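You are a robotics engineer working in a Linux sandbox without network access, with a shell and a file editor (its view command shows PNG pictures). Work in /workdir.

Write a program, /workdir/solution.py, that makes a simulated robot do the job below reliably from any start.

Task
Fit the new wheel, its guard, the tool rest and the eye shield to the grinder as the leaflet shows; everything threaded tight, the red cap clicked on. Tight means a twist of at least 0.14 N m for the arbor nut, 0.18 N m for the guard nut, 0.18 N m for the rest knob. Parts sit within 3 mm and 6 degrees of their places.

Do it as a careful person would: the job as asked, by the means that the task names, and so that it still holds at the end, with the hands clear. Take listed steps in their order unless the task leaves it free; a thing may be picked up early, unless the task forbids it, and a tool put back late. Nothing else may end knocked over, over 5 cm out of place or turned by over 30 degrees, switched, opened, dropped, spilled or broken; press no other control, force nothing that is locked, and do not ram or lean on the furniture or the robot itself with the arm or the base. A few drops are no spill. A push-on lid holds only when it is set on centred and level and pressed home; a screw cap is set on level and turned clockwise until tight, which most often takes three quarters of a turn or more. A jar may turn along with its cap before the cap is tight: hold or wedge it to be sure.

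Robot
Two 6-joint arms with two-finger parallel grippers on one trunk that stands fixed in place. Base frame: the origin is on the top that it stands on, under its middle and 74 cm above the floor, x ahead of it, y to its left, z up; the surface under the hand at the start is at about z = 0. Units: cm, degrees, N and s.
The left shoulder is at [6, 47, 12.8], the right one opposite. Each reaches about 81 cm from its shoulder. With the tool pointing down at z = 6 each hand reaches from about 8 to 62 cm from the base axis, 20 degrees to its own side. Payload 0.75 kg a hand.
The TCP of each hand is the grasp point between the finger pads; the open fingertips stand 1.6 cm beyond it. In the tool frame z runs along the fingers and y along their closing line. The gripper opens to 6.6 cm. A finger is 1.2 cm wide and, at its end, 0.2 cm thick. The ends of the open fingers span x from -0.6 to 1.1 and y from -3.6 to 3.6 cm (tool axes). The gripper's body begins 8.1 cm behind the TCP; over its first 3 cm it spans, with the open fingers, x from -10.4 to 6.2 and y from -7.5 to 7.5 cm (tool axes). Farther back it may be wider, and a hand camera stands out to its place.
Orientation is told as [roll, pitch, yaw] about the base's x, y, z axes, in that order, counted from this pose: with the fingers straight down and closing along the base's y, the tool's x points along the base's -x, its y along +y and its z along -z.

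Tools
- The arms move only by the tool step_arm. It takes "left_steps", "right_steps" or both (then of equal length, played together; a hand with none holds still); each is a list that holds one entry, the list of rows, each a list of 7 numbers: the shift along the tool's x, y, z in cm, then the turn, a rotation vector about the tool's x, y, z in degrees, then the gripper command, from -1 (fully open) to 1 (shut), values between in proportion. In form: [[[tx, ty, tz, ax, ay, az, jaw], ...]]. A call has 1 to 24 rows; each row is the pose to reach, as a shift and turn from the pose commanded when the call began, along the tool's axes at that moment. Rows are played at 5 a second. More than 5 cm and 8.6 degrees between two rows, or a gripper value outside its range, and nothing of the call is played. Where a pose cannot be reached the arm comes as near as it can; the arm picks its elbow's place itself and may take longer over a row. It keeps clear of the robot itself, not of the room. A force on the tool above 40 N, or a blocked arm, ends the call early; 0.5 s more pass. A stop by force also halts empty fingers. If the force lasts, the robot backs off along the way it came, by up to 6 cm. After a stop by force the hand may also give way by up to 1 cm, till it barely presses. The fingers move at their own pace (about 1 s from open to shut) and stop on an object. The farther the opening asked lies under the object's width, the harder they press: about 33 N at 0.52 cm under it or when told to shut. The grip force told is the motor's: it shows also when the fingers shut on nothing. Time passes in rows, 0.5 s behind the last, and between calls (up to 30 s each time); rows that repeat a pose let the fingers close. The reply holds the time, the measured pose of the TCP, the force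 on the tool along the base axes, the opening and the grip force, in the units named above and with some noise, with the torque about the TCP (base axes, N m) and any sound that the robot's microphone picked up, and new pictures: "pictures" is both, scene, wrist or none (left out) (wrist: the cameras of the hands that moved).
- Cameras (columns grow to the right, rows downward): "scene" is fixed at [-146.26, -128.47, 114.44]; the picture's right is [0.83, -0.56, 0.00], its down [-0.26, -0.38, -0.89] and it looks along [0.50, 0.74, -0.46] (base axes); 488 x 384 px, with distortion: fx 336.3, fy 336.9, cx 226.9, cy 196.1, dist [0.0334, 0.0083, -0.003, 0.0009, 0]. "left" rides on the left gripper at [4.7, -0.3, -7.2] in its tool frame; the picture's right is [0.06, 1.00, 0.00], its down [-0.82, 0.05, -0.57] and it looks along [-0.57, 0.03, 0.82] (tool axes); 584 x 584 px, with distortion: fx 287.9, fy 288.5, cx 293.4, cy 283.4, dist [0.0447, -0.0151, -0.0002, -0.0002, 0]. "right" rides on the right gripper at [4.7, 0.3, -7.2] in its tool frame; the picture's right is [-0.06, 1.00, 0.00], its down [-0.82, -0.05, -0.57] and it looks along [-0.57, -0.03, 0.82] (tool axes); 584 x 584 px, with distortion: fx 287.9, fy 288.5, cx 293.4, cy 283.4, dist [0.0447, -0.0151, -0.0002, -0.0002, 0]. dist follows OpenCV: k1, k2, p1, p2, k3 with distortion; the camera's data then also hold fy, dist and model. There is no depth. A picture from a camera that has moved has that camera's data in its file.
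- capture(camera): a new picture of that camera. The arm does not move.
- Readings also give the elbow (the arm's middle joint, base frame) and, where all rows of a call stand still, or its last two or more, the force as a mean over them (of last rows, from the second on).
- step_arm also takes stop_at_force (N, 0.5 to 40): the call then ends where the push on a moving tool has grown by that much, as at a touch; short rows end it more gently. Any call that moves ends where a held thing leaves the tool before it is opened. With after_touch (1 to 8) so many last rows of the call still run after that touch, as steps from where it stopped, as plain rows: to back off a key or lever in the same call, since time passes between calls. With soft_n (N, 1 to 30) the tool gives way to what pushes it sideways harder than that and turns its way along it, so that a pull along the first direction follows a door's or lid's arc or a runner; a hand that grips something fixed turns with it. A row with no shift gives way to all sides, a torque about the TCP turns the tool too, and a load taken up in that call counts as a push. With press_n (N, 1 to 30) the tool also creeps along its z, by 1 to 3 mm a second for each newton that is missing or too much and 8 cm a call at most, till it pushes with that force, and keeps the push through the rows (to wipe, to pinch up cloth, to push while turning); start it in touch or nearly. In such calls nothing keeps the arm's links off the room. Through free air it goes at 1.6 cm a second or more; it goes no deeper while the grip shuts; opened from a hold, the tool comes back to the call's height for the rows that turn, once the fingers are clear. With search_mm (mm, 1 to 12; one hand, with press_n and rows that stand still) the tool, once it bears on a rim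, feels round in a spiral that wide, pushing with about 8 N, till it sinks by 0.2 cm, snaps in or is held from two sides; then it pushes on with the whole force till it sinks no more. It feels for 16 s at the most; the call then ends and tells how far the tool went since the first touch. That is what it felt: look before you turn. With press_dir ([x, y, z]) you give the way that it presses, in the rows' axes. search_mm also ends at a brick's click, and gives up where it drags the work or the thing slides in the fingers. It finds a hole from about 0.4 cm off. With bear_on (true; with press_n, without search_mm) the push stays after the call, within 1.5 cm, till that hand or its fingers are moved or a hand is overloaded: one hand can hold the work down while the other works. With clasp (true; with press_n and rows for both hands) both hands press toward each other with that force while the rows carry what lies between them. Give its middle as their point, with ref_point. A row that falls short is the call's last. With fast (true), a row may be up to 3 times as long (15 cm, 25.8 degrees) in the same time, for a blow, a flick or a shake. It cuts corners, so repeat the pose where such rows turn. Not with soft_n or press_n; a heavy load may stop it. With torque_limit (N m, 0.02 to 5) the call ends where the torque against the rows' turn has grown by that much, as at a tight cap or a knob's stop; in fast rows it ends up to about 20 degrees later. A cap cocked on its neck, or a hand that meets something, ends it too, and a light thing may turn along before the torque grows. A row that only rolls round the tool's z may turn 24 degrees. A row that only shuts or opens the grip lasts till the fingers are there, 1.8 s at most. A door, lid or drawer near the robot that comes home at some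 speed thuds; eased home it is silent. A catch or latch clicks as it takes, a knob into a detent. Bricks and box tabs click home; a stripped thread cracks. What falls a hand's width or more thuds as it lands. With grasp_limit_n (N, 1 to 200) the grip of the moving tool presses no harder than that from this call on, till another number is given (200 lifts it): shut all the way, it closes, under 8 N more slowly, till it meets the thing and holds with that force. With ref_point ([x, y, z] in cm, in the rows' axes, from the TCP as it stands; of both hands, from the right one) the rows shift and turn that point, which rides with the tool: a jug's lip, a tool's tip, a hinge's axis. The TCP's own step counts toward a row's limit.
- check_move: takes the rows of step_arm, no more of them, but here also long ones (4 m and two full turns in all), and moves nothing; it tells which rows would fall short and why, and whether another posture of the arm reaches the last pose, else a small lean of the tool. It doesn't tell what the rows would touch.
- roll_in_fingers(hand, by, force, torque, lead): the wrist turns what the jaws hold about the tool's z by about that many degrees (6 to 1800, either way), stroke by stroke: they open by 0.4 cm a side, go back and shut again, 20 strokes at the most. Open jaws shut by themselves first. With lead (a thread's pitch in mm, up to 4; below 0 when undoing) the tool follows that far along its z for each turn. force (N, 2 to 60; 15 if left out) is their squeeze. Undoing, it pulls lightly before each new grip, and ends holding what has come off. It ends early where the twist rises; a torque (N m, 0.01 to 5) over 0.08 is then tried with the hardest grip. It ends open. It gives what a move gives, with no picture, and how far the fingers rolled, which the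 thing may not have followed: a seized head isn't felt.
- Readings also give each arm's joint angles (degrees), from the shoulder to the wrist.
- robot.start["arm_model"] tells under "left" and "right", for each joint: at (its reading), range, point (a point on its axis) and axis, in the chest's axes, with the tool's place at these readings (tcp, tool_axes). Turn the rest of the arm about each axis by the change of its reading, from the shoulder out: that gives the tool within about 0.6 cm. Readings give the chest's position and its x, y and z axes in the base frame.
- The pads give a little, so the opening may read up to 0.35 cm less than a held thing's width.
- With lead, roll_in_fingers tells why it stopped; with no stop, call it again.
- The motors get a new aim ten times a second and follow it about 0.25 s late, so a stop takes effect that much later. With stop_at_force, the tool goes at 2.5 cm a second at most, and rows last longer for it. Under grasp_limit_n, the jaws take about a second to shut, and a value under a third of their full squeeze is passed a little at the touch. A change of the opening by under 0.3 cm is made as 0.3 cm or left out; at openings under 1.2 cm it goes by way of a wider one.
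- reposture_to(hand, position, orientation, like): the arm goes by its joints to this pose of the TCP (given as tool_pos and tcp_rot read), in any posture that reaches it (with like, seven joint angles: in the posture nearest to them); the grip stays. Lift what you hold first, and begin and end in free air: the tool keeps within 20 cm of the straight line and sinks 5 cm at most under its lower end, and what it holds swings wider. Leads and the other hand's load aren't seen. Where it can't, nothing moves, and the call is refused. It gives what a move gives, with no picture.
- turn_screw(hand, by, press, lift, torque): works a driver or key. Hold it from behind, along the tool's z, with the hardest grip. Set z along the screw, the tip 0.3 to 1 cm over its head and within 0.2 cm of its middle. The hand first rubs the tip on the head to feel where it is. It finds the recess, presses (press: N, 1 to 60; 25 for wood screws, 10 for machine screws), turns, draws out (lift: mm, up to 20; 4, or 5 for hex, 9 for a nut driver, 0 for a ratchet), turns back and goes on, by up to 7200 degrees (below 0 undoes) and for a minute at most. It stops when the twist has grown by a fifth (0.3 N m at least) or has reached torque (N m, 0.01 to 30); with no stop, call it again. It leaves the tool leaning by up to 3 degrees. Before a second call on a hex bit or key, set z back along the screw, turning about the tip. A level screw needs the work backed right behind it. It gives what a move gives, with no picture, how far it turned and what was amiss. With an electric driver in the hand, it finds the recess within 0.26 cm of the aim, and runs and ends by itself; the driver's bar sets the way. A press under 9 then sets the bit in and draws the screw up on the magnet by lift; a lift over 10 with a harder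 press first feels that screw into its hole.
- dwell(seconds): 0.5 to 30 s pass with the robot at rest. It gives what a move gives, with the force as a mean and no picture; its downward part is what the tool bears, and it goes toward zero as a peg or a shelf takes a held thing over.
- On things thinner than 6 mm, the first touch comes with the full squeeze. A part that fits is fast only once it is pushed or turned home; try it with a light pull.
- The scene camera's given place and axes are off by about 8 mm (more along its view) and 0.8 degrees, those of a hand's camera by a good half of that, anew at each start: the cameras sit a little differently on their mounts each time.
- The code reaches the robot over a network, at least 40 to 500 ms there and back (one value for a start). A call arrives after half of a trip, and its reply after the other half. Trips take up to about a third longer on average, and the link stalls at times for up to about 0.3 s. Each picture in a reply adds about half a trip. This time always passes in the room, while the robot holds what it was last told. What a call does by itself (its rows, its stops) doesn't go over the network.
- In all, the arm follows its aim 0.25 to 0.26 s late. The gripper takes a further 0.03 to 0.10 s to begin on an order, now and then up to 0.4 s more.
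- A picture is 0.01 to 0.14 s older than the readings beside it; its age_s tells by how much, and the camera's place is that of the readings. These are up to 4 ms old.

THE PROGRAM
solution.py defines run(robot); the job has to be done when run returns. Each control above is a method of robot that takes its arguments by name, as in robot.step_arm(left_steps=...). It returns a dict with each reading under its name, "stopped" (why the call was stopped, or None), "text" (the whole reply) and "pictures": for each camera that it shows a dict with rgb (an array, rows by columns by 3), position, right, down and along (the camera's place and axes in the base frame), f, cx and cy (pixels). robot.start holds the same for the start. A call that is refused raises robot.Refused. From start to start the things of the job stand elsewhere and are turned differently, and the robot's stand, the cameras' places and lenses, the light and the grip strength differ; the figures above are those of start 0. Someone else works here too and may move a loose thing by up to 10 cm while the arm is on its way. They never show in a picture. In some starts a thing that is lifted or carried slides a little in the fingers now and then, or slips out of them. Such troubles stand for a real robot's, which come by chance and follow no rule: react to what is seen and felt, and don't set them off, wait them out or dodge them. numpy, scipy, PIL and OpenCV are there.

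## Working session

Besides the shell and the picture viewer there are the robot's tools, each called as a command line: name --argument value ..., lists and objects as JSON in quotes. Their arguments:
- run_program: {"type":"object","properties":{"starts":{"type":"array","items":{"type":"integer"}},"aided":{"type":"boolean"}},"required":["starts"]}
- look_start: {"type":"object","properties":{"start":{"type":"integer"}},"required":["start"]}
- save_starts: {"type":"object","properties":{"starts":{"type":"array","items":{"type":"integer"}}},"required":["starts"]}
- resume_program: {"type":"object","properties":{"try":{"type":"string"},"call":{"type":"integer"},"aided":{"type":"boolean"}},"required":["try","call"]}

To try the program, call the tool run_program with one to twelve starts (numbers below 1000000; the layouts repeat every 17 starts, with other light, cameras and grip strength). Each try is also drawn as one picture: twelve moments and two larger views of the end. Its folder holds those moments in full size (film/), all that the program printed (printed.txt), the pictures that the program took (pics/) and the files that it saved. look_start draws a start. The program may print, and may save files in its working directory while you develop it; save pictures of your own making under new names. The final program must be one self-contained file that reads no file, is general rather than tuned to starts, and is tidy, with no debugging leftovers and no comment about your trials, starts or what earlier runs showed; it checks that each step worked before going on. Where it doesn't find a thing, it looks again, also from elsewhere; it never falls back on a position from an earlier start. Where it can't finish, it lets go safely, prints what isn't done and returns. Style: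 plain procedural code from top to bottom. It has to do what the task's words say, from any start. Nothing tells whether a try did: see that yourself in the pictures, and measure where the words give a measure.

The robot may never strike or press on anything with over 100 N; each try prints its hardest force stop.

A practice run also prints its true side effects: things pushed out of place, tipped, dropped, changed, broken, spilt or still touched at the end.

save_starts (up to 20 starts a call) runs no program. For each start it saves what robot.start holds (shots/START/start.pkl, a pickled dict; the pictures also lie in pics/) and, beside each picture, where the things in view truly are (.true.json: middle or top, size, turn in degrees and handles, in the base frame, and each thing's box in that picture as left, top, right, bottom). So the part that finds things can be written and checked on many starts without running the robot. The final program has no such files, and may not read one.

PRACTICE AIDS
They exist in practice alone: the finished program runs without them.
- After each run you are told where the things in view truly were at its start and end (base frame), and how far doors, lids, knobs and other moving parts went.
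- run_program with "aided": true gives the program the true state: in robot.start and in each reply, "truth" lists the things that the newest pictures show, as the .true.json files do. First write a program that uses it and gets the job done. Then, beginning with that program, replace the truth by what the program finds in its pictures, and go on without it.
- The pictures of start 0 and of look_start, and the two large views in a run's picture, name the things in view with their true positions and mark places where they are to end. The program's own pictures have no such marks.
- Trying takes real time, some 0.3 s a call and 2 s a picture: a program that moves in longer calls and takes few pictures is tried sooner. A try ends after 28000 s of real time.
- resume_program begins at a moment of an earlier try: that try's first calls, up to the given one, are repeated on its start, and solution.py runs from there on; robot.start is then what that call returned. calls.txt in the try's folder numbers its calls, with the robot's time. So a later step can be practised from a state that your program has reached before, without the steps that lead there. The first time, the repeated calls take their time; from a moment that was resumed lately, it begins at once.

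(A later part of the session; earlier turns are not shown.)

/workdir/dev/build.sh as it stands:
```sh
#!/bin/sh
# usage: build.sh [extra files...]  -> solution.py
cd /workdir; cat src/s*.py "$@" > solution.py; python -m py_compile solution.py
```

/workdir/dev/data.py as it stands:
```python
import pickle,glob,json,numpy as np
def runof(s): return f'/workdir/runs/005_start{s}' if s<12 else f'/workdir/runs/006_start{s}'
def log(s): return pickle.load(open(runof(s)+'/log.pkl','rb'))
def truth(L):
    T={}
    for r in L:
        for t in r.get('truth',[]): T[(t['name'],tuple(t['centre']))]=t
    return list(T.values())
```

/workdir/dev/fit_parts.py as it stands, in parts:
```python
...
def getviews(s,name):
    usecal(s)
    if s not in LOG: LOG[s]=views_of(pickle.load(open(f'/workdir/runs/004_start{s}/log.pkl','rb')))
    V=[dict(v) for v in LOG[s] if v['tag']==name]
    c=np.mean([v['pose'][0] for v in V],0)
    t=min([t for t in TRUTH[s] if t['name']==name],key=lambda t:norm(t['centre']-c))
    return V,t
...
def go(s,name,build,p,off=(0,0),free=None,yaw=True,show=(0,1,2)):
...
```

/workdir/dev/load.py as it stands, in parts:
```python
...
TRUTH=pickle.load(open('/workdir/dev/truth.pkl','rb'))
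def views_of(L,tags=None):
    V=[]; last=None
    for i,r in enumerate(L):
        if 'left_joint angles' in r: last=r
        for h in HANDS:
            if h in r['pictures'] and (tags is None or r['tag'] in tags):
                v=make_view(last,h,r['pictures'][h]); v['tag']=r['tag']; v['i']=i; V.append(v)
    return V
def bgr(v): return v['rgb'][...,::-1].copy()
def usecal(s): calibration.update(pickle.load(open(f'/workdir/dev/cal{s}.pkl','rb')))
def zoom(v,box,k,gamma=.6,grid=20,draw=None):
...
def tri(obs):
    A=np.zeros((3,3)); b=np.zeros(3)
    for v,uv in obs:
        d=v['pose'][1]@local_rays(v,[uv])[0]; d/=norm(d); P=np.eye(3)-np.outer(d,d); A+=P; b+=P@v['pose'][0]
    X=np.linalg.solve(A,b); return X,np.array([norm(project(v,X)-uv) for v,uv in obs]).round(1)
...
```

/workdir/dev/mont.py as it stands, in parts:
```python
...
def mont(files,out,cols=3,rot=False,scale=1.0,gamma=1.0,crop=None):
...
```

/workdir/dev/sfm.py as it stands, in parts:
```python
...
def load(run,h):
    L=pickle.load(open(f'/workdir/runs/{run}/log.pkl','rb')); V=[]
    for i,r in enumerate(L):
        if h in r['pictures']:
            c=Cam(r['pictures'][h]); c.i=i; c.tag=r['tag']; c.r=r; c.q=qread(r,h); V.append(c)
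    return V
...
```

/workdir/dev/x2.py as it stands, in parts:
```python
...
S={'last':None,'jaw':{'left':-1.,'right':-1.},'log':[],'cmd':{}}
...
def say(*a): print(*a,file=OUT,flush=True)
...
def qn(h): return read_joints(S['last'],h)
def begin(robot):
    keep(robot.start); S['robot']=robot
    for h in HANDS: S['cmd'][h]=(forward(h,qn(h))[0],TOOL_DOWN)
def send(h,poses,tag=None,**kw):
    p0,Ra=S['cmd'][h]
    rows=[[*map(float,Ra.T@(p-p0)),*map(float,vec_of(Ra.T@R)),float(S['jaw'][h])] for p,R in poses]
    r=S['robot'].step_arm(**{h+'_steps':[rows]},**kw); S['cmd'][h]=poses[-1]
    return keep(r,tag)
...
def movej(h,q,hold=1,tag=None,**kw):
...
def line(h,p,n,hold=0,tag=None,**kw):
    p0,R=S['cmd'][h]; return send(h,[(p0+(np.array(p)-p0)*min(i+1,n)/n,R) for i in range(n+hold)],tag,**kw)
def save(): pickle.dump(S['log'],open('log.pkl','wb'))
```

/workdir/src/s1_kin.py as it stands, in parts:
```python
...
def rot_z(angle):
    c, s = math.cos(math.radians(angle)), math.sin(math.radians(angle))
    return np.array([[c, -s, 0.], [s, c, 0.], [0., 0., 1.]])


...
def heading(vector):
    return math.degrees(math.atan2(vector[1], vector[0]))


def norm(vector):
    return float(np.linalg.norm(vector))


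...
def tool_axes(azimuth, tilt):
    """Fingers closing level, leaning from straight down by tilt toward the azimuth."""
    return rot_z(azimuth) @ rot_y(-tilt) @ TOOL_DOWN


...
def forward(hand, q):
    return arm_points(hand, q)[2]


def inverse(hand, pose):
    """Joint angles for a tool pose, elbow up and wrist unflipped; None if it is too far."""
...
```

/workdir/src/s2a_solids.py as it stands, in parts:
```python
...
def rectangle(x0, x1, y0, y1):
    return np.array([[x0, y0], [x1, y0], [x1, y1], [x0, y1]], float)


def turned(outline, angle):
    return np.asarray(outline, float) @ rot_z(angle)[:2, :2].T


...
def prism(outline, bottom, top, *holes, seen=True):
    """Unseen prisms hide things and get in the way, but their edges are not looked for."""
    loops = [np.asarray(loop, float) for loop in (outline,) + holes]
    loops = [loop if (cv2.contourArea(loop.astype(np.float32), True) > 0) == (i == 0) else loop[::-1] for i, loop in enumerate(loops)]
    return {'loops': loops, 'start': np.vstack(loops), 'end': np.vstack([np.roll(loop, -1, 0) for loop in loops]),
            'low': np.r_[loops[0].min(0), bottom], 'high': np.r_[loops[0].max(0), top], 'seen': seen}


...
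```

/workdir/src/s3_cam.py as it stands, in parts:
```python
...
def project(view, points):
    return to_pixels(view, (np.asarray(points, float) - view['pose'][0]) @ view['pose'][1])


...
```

View /tmp/m.png

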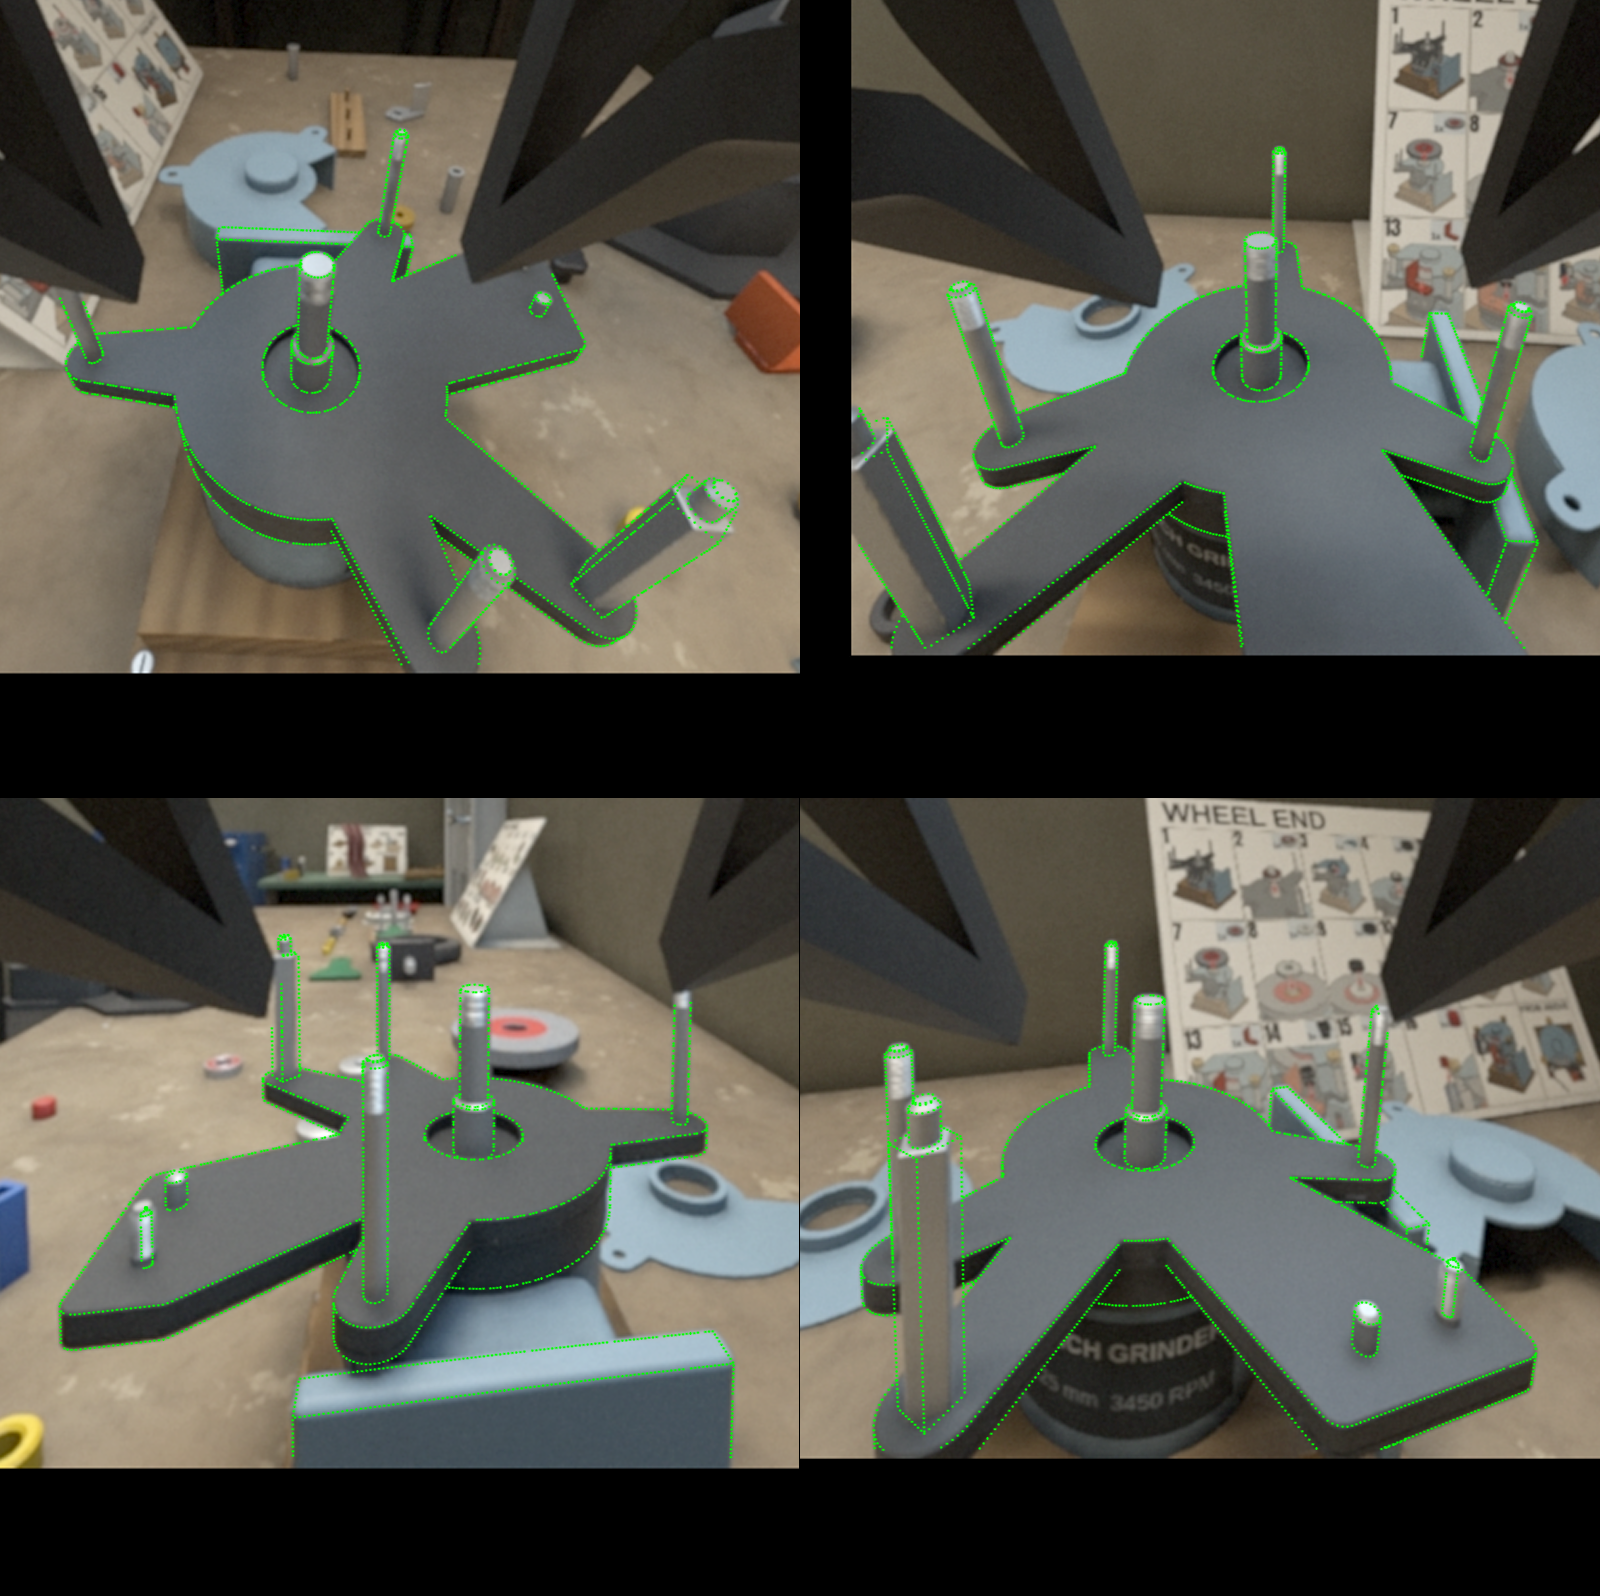

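```bash
cd /workdir && python - <<'E'
exec(open('/workdir/dev/load.py').read())
L=pickle.load(open('/workdir/runs/004_start0/log.pkl','rb'))
V=views_of(L,['leaf'])
mont([cv2.resize(bgr(v),None,fx=.5,fy=.5)[::-1,::-1] for v in V],'/tmp/l.png',5)
E
```

```text
(no output)
```

```bash
cd /workdir && cat > dev/e2.py <<'E'
def run(robot):
    begin(robot); h='right'; rng=np.random.default_rng(1)
    P=np.array([38,-4,30.]); R=tool_axes(53,32); A=rot_z(53)
    def meas(): return forward(h,qn(h))[0]
    def start():
        movej(h,inverse(h,(P+[0,0,3],R))); line(h,P,4,1); return meas()
    for ax in (1,0):
        m0=start(); o=[]
        for d in np.r_[np.arange(.08,.65,.08),np.arange(.56,-.65,-.08)]:
            line(h,P+A[:,ax]*d,1); o.append([d,*((meas()-m0)@A)])
        say('axis',ax); say((np.array(o).T*100).round().astype(int))
    m0=start()
    say('integral servo')
    for k in range(6):
        goal=m0+np.r_[rng.normal(0,.25,2),0]; o=[]
        for i in range(7):
            e=goal-meas(); line(h,S['cmd'][h][0]+e*[.9,.9,.5],1); o.append((goal-meas())@A)
        say((np.array(o).T*100).round().astype(int).tolist())
    say('run-up')
    q=inverse(h,(P,R)); up=inverse(h,(P+[0,0,1.5],R))-q; say('up',up)
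    up=np.where(np.abs(up)<1,np.sign(up+1e-9),up); C=P.copy()
    for k in range(6):
        goal=m0+np.r_[rng.normal(0,.25,2),0]; o=[]
        for i in range(4):
            C=C+(goal-meas())*(1 if i==0 else .8); q=inverse(h,(C,R))
            send(h,[forward(h,q+up*s) for s in (1.5,1.5,1.5,1.1,.7,.4,.15,0)]); o.append((goal-meas())@A)
        say((np.array(o).T*100).round().astype(int).tolist())
    say('dither'); C=P.copy()
    for k in range(5):
        goal=m0+np.r_[rng.normal(0,.25,2),0]; o=[]
        for i in range(4):
            C=C+(goal-meas())*(1 if i==0 and k else .8); q=inverse(h,(C,R)); amp=np.array([1,1.6,1,1,1,1.])
            send(h,[forward(h,q+amp*s) for s in (1,1,-.8,-.8,.6,.6,-.45,-.45,.3,.3,-.15,-.15,0)]); o.append((goal-meas())@A)
        say((np.array(o).T*100).round().astype(int).tolist())
    save()
E
dev/build.sh dev/x2.py dev/e2.py
```

```text
(no output)
```

run_program --starts '[0]' --aided true

```text
start 0: the program ran to its end; ended at 250 s after 140 calls; force stops 0; side effects: none; picture: runs/009_start0/film.png
truly, at the start (base frame, cm): guard back middle [43.6, 15.4, 0.7], turned -164.0 degrees; shaft collar middle [40.6, 32.4, 0.5], turned -14.0 degrees; wheel flange middle [62.2, 29.7, 0.4], turned -133.0 degrees; wheel flange middle [26.5, -2.1, 0.4], turned -116.0 degrees; wheel bush middle [29.3, -15.0, 0.8], turned 111.0 degrees; new grinding wheel middle [25.9, 23.5, 3.8], turned -127.0 degrees; guard sleeve middle [14.5, -16.2, 2.3], turned -147.0 degrees; guard sleeve middle [41.0, -34.6, 2.3], turned 60.0 degrees; guard sleeve middle [19.5, -25.2, 2.3], turned -26.0 degrees; guard hood middle [45.0, -22.1, 3.1], turned -91.0 degrees; tool rest middle [22.8, -15.1, 2.6], turned -92.0 degrees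; spark guard middle [42.5, -40.0, 2.1], turned 72.0 degrees; eye shield middle [26.7, 44.2, 2.4], turned 16.0 degrees; arbor nut middle [49.9, 1.3, 0.6], turned -168.0 degrees; guard nut middle [27.8, -22.1, 0.8], turned 156.0 degrees; guard nut middle [26.2, 5.5, 0.8], turned -110.0 degrees
truly, at the end (base frame, cm): guard back middle [43.6, 15.4, 0.7], turned -164.0 degrees; shaft collar middle [40.6, 32.4, 0.5], turned -14.0 degrees; wheel flange middle [62.2, 29.7, 0.4], turned -133.0 degrees; wheel flange middle [26.5, -2.1, 0.4], turned -116.0 degrees; new grinding wheel middle [25.9, 23.5, 3.8], turned -127.0 degrees; guard hood middle [45.0, -22.1, 3.1], turned -91.0 degrees; tool rest middle [22.8, -15.1, 2.6], turned -92.0 degrees; spark guard middle [42.5, -40.0, 2.1], turned 72.0 degrees; eye shield middle [26.7, 44.2, 2.4], turned 16.0 degrees; arbor nut middle [49.9, 1.3, 0.6], turned -168.0 degrees; wheel block middle [25.9, 23.5, 1.5], turned -127.0 degrees; swivel head middle [40.0, 69.5, 3.3], turned -90.0 degrees; wheel end leaflet middle [64.0, -30.6, 13.3], turned -90.0 degrees; peg board middle [36.8, -39.5, 1.4], turned -90.0 degrees
```

```bash
cd /workdir && cat runs/009_start0/out.txt
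```

```text
axis 1
[[  8  16  24  32  40  48  56  64  56  48  40  32  24  16   8   0  -8 -16 -24 -32 -40 -48 -56 -64]
 [ -1  -1  -1  -5  -7  -6  -6  -7  -8  -9  -9  -9 -10 -10 -12 -13 -12 -13 -14 -15 -15 -16 -18 -19]
 [  1  11  22  28  37  53  61  66  69  69  69  56  40  39  31  21   4   4  -2  -8 -12 -18 -35 -47]
 [  0   4   2   0   1   4   4   9  13  15  19  23  26  30  34  35  36  39  41  43  44  42  45  48]]
axis 0
[[  8  16  24  32  40  48  56  64  56  48  40  32  24  16   8   0  -8 -16 -24 -32 -40 -48 -56 -64]
 [ -4  -5  -5  -2   3   4   6   8   9  10   8   2  -1  -6 -10 -10 -16 -23 -28 -37 -46 -51 -68 -70]
 [  0   1   2   3   9   7   7   8   9  10  10  10  11  12  13  13  11  12  14  13  13  12  13  11]
 [  2   7  10  33  61  84  89 115 118 121 118  87  68  45  30  29  14  11   8  11  13  17  11  11]]
integral servo
[[25, 16, 15, 14, 0, -12, -15], [6, 6, -2, -2, -3, -2, -3], [0, -38, -44, -48, -59, -37, 6]]
[[-36, -12, 7, 9, 10, 10, 10], [-9, -4, -3, 2, 5, 5, 2], [98, 68, 62, -15, -21, -24, -27]]
[[30, 1, -12, -12, -11, -4, 7], [12, -3, 0, -1, -2, -4, -5], [-113, -93, -41, 33, 37, 41, 38]]
[[-8, 1, 4, 2, 1, 2, 1], [11, 4, -1, -2, -2, -2, -3], [38, 36, 0, -6, -11, -14, -18]]
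[[9, 10, 7, 0, -12, -14, -10], [-22, 7, 11, 13, -5, -6, -4], [-22, -24, -26, -31, -31, 21, 33]]
[[-7, 1, 9, 5, 4, -3, 1], [7, 5, 5, 3, -3, -3, -4], [34, 38, 24, -27, -33, -30, 6]]
run-up
up [ 0.    0.98 -4.41  0.    3.44 -0.01]
[[16, 12, 9, 7], [-7, 2, -1, -9], [-15, -26, -11, 20]]
[[0, -9, -2, 6], [16, -15, 10, -10], [-74, 33, 24, -16]]
[[-6, -7, -1, 0], [-4, 2, -4, 2], [-5, 42, -25, -18]]
[[-2, 0, 3, -5], [-2, 14, -9, 6], [51, -24, -11, 6]]
[[8, 16, 5, -3], [-4, -5, 6, 2], [-4, -7, -42, -14]]
[[-2, 1, -12, -6], [-5, 15, -8, -10], [11, -4, 33, 48]]
dither
[[55, 6, 8, 24], [0, 8, -13, 13], [-120, 12, -17, -12]]
[[-11, 8, -17, -3], [-11, 13, -14, -5], [-38, 11, -18, 5]]
[[3, 1, -14, 3], [-10, 10, 2, 1], [10, 35, -8, 21]]
[[-8, 20, 3, -4], [-2, 0, -6, 12], [-27, 3, -47, 3]]
[[7, 4, -26, -4], [-19, 16, -2, 7], [46, -52, 13, 51]]
```

```bash
cd /workdir
python - <<'E'
exec(open('/workdir/dev/load.py').read())
for s in range(17):
    T={t['name']:t for t in TRUTH[s]}
    l=T.get('wheel end leaflet'); 
    print(s,l['centre'],l['yaw'],'peg',T['peg board']['centre'] if 'peg board' in T else None,[ (n,T[n]['centre'][:2].tolist()) for n in T if n not in ('guard back','shaft collar','wheel flange','wheel bush','new grinding wheel','guard sleeve','guard hood','tool rest','spark guard','eye shield','arbor nut','guard nut','peg board','wheel end leaflet','post cap','rest knob','motor bearing','wheel block')])
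usecal(1)
L=pickle.load(open('/workdir/runs/004_start1/log.pkl','rb'))
V=views_of(L,['spark guard'])
t=[t for t in TRUTH[1] if t['name']=='spark guard'][0]
ims=[]
for v in V:
    c=project(v,t['centre']); ims.append(zoom(v,(c[0]-75,c[1]-75,c[0]+75,c[1]+75),3,grid=20))
usecal(2)
L=pickle.load(open('/workdir/runs/004_start2/log.pkl','rb'))
V=views_of(L,['eye shield'])
t=[t for t in TRUTH[2] if t['name']=='eye shield'][0]
for v in V:
    c=project(v,t['centre']); ims.append(zoom(v,(c[0]-112,c[1]-112,c[0]+113,c[1]+113),2,grid=0))
mont(ims,'/tmp/m.png',3,True)
E
```

```text
Traceback (most recent call last):
  File "<stdin>", line 5, in <module>
AttributeError: 'list' object has no attribute 'tolist'
```

View /tmp/m.png

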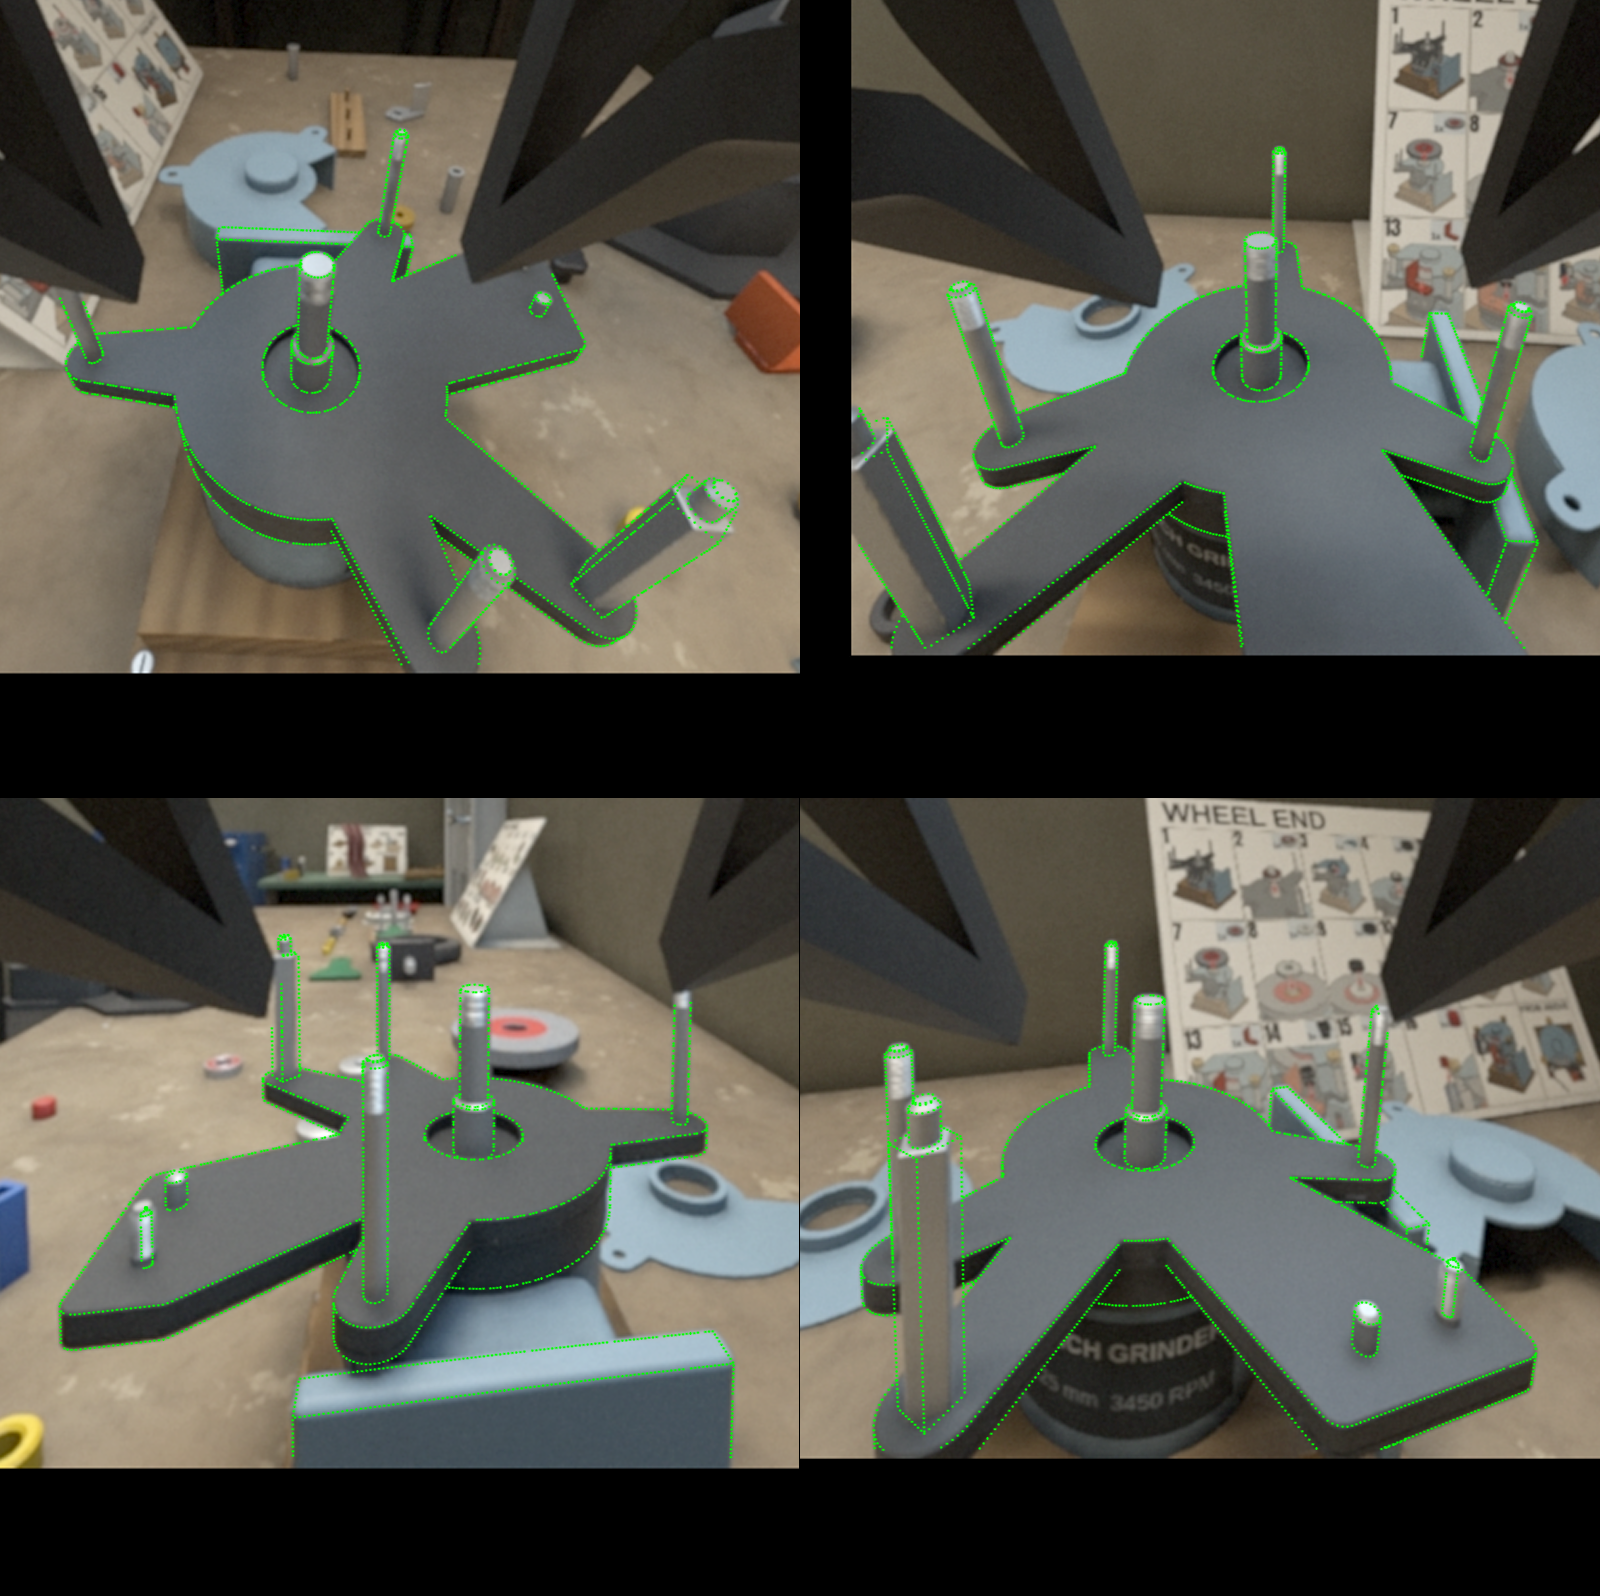

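```bash
cd /workdir && rm -f /tmp/m.png; python - <<'E'
exec(open('/workdir/dev/load.py').read())
for s in range(17):
    T={t['name']:t for t in TRUTH[s]}
    l=T.get('wheel end leaflet'); 
    print(s,l['centre'],l['yaw'],'peg',T['peg board']['centre'] if 'peg board' in T else None,[ (n,T[n]['centre'][:2]) for n in T if n not in ('guard back','shaft collar','wheel flange','wheel bush','new grinding wheel','guard sleeve','guard hood','tool rest','spark guard','eye shield','arbor nut','guard nut','peg board','wheel end leaflet','post cap','rest knob','motor bearing','wheel block')])
usecal(1)
L=pickle.load(open('/workdir/runs/004_start1/log.pkl','rb'))
V=views_of(L,['spark guard'])
t=[t for t in TRUTH[1] if t['name']=='spark guard'][0]
ims=[]
for v in V:
    c=project(v,t['centre']); ims.append(zoom(v,(c[0]-75,c[1]-75,c[0]+75,c[1]+75),3,grid=0))
usecal(2)
L=pickle.load(open('/workdir/runs/004_start2/log.pkl','rb'))
V=views_of(L,['eye shield'])
t=[t for t in TRUTH[2] if t['name']=='eye shield'][0]
for v in V:
    c=project(v,t['centre']); ims.append(zoom(v,(c[0]-112,c[1]-112,c[0]+113,c[1]+113),2,grid=0))
mont(ims,'/tmp/m.png',3,True)
E
```

```text
0 [64.0, -30.6, 13.3] -90.0 peg [36.8, -39.5, 1.4] [('swivel head', [40.0, 69.5])]Traceback (most recent call last):
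  File "<stdin>", line 5, in <module>
TypeError: 'NoneType' object is not subscriptable
```

View /tmp/m.png

```text
The path /tmp/m.png does not exist. Please provide a valid path.
```

```bash
cd /workdir && rm -f /tmp/m.png; python - <<'E'
exec(open('/workdir/dev/load.py').read())
for s in range(17):
    T={t['name']:t for t in TRUTH[s]}
    l=T.get('wheel end leaflet',{}); 
    print(s,l.get('centre'),l.get('yaw'),'peg',T['peg board']['centre'] if 'peg board' in T else None,[ (n,T[n]['centre'][:2]) for n in T if n not in ('guard back','shaft collar','wheel flange','wheel bush','new grinding wheel','guard sleeve','guard hood','tool rest','spark guard','eye shield','arbor nut','guard nut','peg board','wheel end leaflet','post cap','rest knob','motor bearing','wheel block')])
usecal(1)
L=pickle.load(open('/workdir/runs/004_start1/log.pkl','rb'))
V=views_of(L,['spark guard'])
t=[t for t in TRUTH[1] if t['name']=='spark guard'][0]
ims=[]
for v in V:
    c=project(v,t['centre']); ims.append(zoom(v,(c[0]-75,c[1]-75,c[0]+75,c[1]+75),3,grid=0))
usecal(2)
L=pickle.load(open('/workdir/runs/004_start2/log.pkl','rb'))
V=views_of(L,['eye shield'])
t=[t for t in TRUTH[2] if t['name']=='eye shield'][0]
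for v in V:
    c=project(v,t['centre']); ims.append(zoom(v,(c[0]-112,c[1]-112,c[0]+113,c[1]+113),2,grid=0))
mont(ims,'/tmp/m.png',3,True)
E
```

```text
0 [64.0, -30.6, 13.3] -90.0 peg [36.8, -39.5, 1.4] [('swivel head', [40.0, 69.5])]
1 None None peg [36.8, -59.5, 1.4] [('swivel head', [40.0, 49.5])]
2 [58.9, -26.0, 13.3] -90.0 peg [31.8, -34.5, 1.4] [('swivel head', [35.0, 74.5])]
3 [64.9, -35.1, 13.3] -89.0 peg [40.4, -40.6, 1.4] [('swivel head', [40.0, 69.5]), ('fork side', [28.3, 79.7])]
4 [63.9, -31.0, 13.3] -90.0 peg [36.8, -39.5, 1.4] []
5 [58.9, -26.0, 13.3] -90.0 peg [31.8, -34.5, 1.4] []
6 [58.9, -26.0, 13.3] -90.0 peg [31.8, -34.5, 1.4] [('swivel head', [35.0, 74.4])]
7 None None peg None []
8 [64.4, -35.5, 13.3] -91.0 peg [36.8, -39.5, 1.4] [('fork side', [28.3, 79.7]), ('swivel head', [40.0, 69.4])]
9 [59.3, -26.3, 13.3] -90.0 peg [31.8, -34.5, 1.4] []
10 [64.1, -26.1, 13.3] -90.0 peg [40.3, -37.5, 1.4] [('fork side', [28.3, 84.7]), ('swivel head', [40.0, 74.5])]
11 [59.0, -35.2, 13.3] -90.0 peg [37.0, -44.7, 1.4] [('swivel head', [35.0, 64.5])]
12 [59.0, -29.5, 13.3] -87.0 peg [31.8, -34.5, 1.4] [('swivel head', [35.0, 74.4])]
13 [59.5, -27.4, 13.3] -90.0 peg [31.8, -34.5, 1.4] []
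14 [59.3, -35.2, 13.3] -89.0 peg [31.8, -44.5, 1.4] [('swivel head', [35.0, 64.4]), ('fork side', [23.3, 74.7])]
15 [64.2, -36.6, 13.3] -89.0 peg [36.8, -39.5, 1.4] [('swivel head', [40.0, 69.5]), ('fork side', [28.3, 79.7])]
16 [64.9, -30.6, 13.3] -91.0 peg [36.8, -39.5, 1.4] [('fork side', [28.3, 79.7]), ('swivel head', [40.0, 69.4]), ('foam tyre', [41.8, 86.5])]
```

View /tmp/m.png

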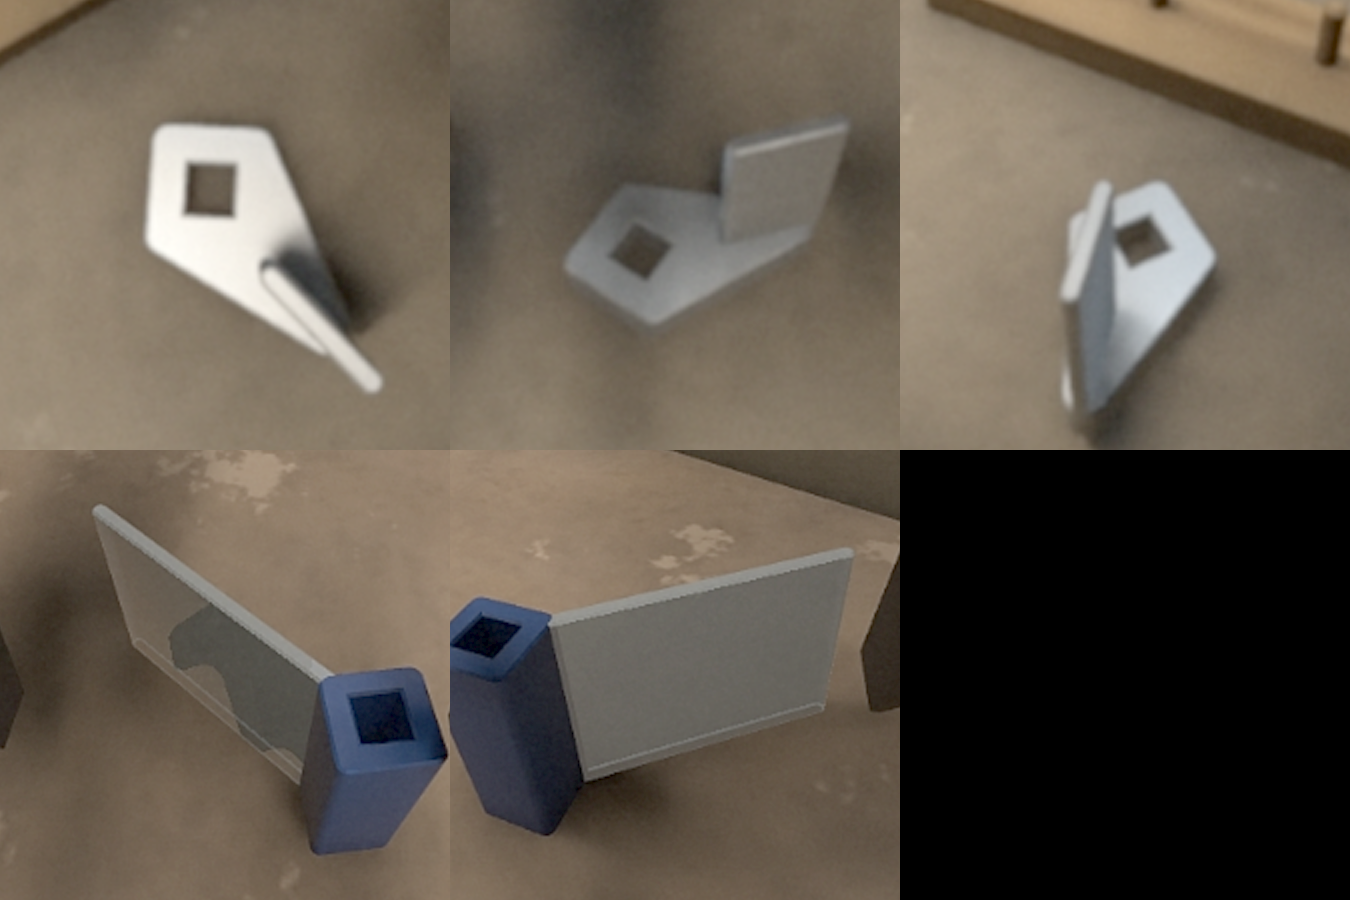

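```bash
cd /workdir && rm -f /tmp/m.png; python - <<'E'
exec(open('/workdir/dev/fit_parts.py').read().split("gp=dict")[0])
for t in (.3,.5,.6):
  go(1,'spark guard',lambda p:[prism([(-p['a'],p['a']),(-p['a'],-p['b']),(p['cx'],p['cy']),(p['dx'],p['dy']),(p['e'],p['a'])],0,p['t'],rectangle(-p['h'],p['h'],-p['h'],p['h'])),prism(turned(rectangle(p['f0'],p['f1'],-p['ft'],p['ft'])+[0,p['fo']],p['a_f']),p['t'],p['z'])],dict(a=1.1,b=1.03,e=1.03,cx=2.3,cy=-2.35,dx=2.6,dy=-1.9,t=t,h=.46,f0=1.4,f1=3.35,ft=.15,fo=0,a_f=-39,z=4.2),(-.57,-.3),show=(0,1,2) if t==.5 else ())
go(2,'eye shield',lambda p:[prism(rectangle(-p['a'],p['a'],-p['a'],p['a']),0,p['z1'],rectangle(-p['h'],p['h'],-p['h'],p['h'])),prism(turned(rectangle(p['f0'],p['f1'],-p['ft'],p['ft'])+[0,p['fo']],p['a_f']),p['p0'],p['p1'])],dict(a=.85,h=.46,z1=4.8,f0=1.0,f1=7.0,ft=.15,fo=0,a_f=-140,p0=.3,p1=4.7),(-2.0,2.5),show=(0,1))
mont(ims,'/tmp/m.png',3)
E
```

```text
spark guard agree 0.521 x=30.64(?0.05) y=-62.41(?0.05) yaw=235.73 a=1.13 b=1.08 e=1.05 cx=2.11(?0.06) cy=-2.50(?0.04) dx=2.50(?0.07) dy=-1.96(?0.12) t=0.05 h=0.47 f0=1.52 f1=3.61 ft=0.19 fo=0.12 a_f=-41.33 z=3.84(?0.04)
spark guard agree 0.628 x=30.66(?0.05) y=-62.43(?0.05) yaw=235.57 a=1.13 b=1.03 e=1.03 cx=2.21(?0.05) cy=-2.70 dx=2.48(?0.06) dy=-1.92(?0.12) t=0.04 h=0.47 f0=1.55 f1=3.53 ft=0.20 fo=0.11 a_f=-41.25 z=3.67
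spark guard agree 0.525 x=30.58(?0.05) y=-62.44(?0.05) yaw=235.44 a=1.08 b=0.98 e=0.99 cx=2.06(?0.05) cy=-2.55 dx=2.42(?0.05) dy=-1.85(?0.08) t=0.72 h=0.46 f0=1.59 f1=3.55 ft=0.20 fo=0.05 a_f=-40.21 z=3.97(?0.04)
eye shield agree 0.736 x=53.65(?0.06) y=29.00(?0.06) yaw=106.65 a=0.85 h=0.45 z1=4.82 f0=1.04 f1=7.07 ft=0.16 fo=0.02 a_f=-139.93 p0=0.41 p1=4.79
```

View /tmp/m.png

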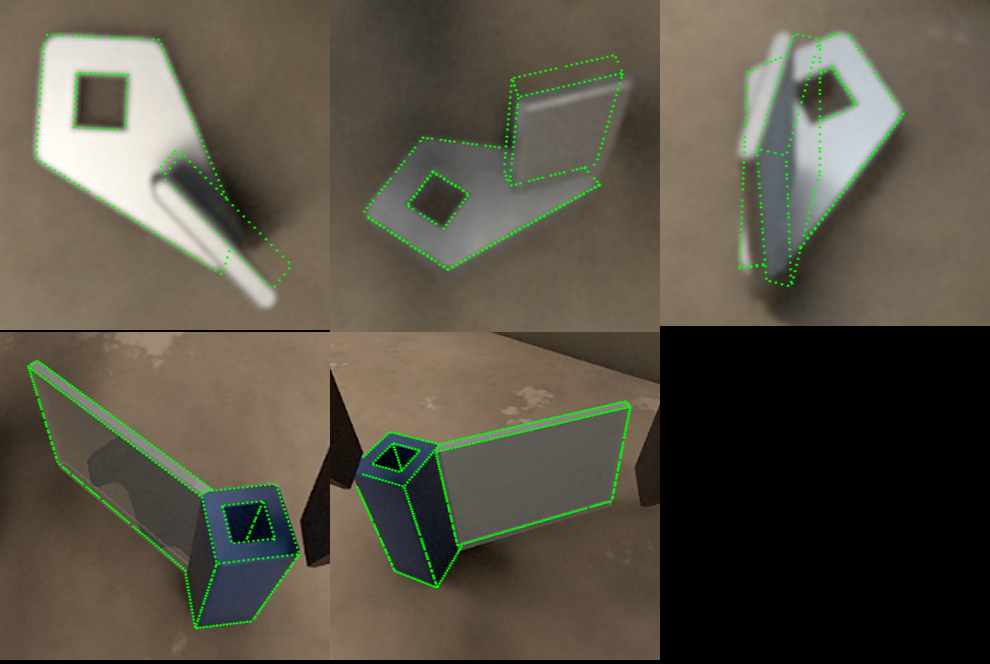

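```bash
cd /workdir && rm -f /tmp/m.png; python - <<'E'
exec(open('/workdir/dev/fit_parts.py').read().split("gp=dict")[0])
V,t=getviews(1,'spark guard'); print(t)
def px(k,X,Y):
    c=project(V[k],t['centre']); return (V[k],np.array([int(c[0]-75)+(448-X)/3,int(c[1]-75)+(448-Y)/3]))
F={'hole':[(0,211,189),(1,191,252),(2,240,241)],'fin0':[(0,268,264),(1,283,144),(2,203,184)],'fin1':[(0,378,388),(1,396,120),(2,170,297)],'c0':[(0,155,124),(1,113,264),(2,263,179)],'c1':[(0,146,247),(1,203,323),(2,319,258)],'c2':[(0,269,124),(1,177,182)],
 'h0':[(0,186,163),(1,160,259),(2,250,215)],'h1':[(0,184,215),(1,200,280),(2,270,243)],'h2':[(0,236,215),(1,220,246),(2,230,267)]}
X={k:tri([px(*a) for a in v]) for k,v in F.items()}
d=X['h2'][0]-X['h0'][0]; print(heading(d)+45, t['yaw']+90)
R=rot_z(t['yaw']+90)
for k in X: 
    p=(X[k][0]-X['hole'][0]*[1,1,0])@R; print(k,p,X[k][1],round(norm(p[:2]),2),round(heading(p),1))
print((X['hole'][0]-t['centre'])@rot_z(t['yaw']))
E
```

```text
{'name': 'spark guard', 'centre': [29.9, -62.3, 2.1], 'size': [3.6, 3.6, 4.2], 'yaw': 146.0, 'tilt': 0, 'foot_top_z': [0.0, 4.2]}
-123.21082837355277 236.0
hole [0.  0.  0.8] [0.5 0.5 0.4] 0.0 0.0
fin0 [ 1.01 -1.13  4.27] [2.4 1.1 1.1] 1.52 -48.1
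fin1 [ 2.45 -2.44  4.25] [0.2 0.5 0.7] 3.46 -44.8
c0 [-1.03  1.07  0.87] [0.4 0.8 0.4] 1.49 133.9
c1 [-0.44 -0.09 -0.1 ] [22.2 12.9 31.4] 0.45 -167.9
c2 [1.07 1.13 0.74] [1.1 1. ] 1.55 46.6
h0 [-0.44  0.43  0.79] [0.2 0.9 0.7] 0.62 135.9
h1 [-0.2  -0.07  0.43] [ 8.8  5.6 12.8] 0.21 -161.3
h2 [ 0.42 -0.41  0.8 ] [1.2 0.6 0.6] 0.59 -44.3
[-0.53 -0.3  -1.3 ]
```

```bash
cd /workdir && rm -f /tmp/m.png; python - <<'E'
exec(open('/workdir/dev/fit_parts.py').read().split("gp=dict")[0])
go(1,'spark guard',lambda p:[prism([(-p['a'],p['a']),(-p['a'],-p['b']),(p['cx'],p['cy']),(-p['cy'],-p['cx']),(p['b'],p['a'])],0,p['t'],rectangle(-p['h'],p['h'],-p['h'],p['h'])),prism(turned(rectangle(p['f0'],p['f1'],-p['ft'],p['ft']),-45),p['t'],p['z'])],dict(a=1.1,b=1.03,cx=2.15,cy=-2.5,t=.8,h=.45,f0=1.4,f1=3.45,ft=.15,z=4.2),(-.53,-.3))
mont(ims,'/tmp/m.png',3)
E
```

```text
spark guard agree 0.562 x=30.55(?0.05) y=-62.35(?0.05) yaw=235.44 a=1.08 b=0.99 cx=2.22 cy=-2.59 t=0.78 h=0.45 f0=1.49 f1=3.43 ft=0.11 z=4.25
```

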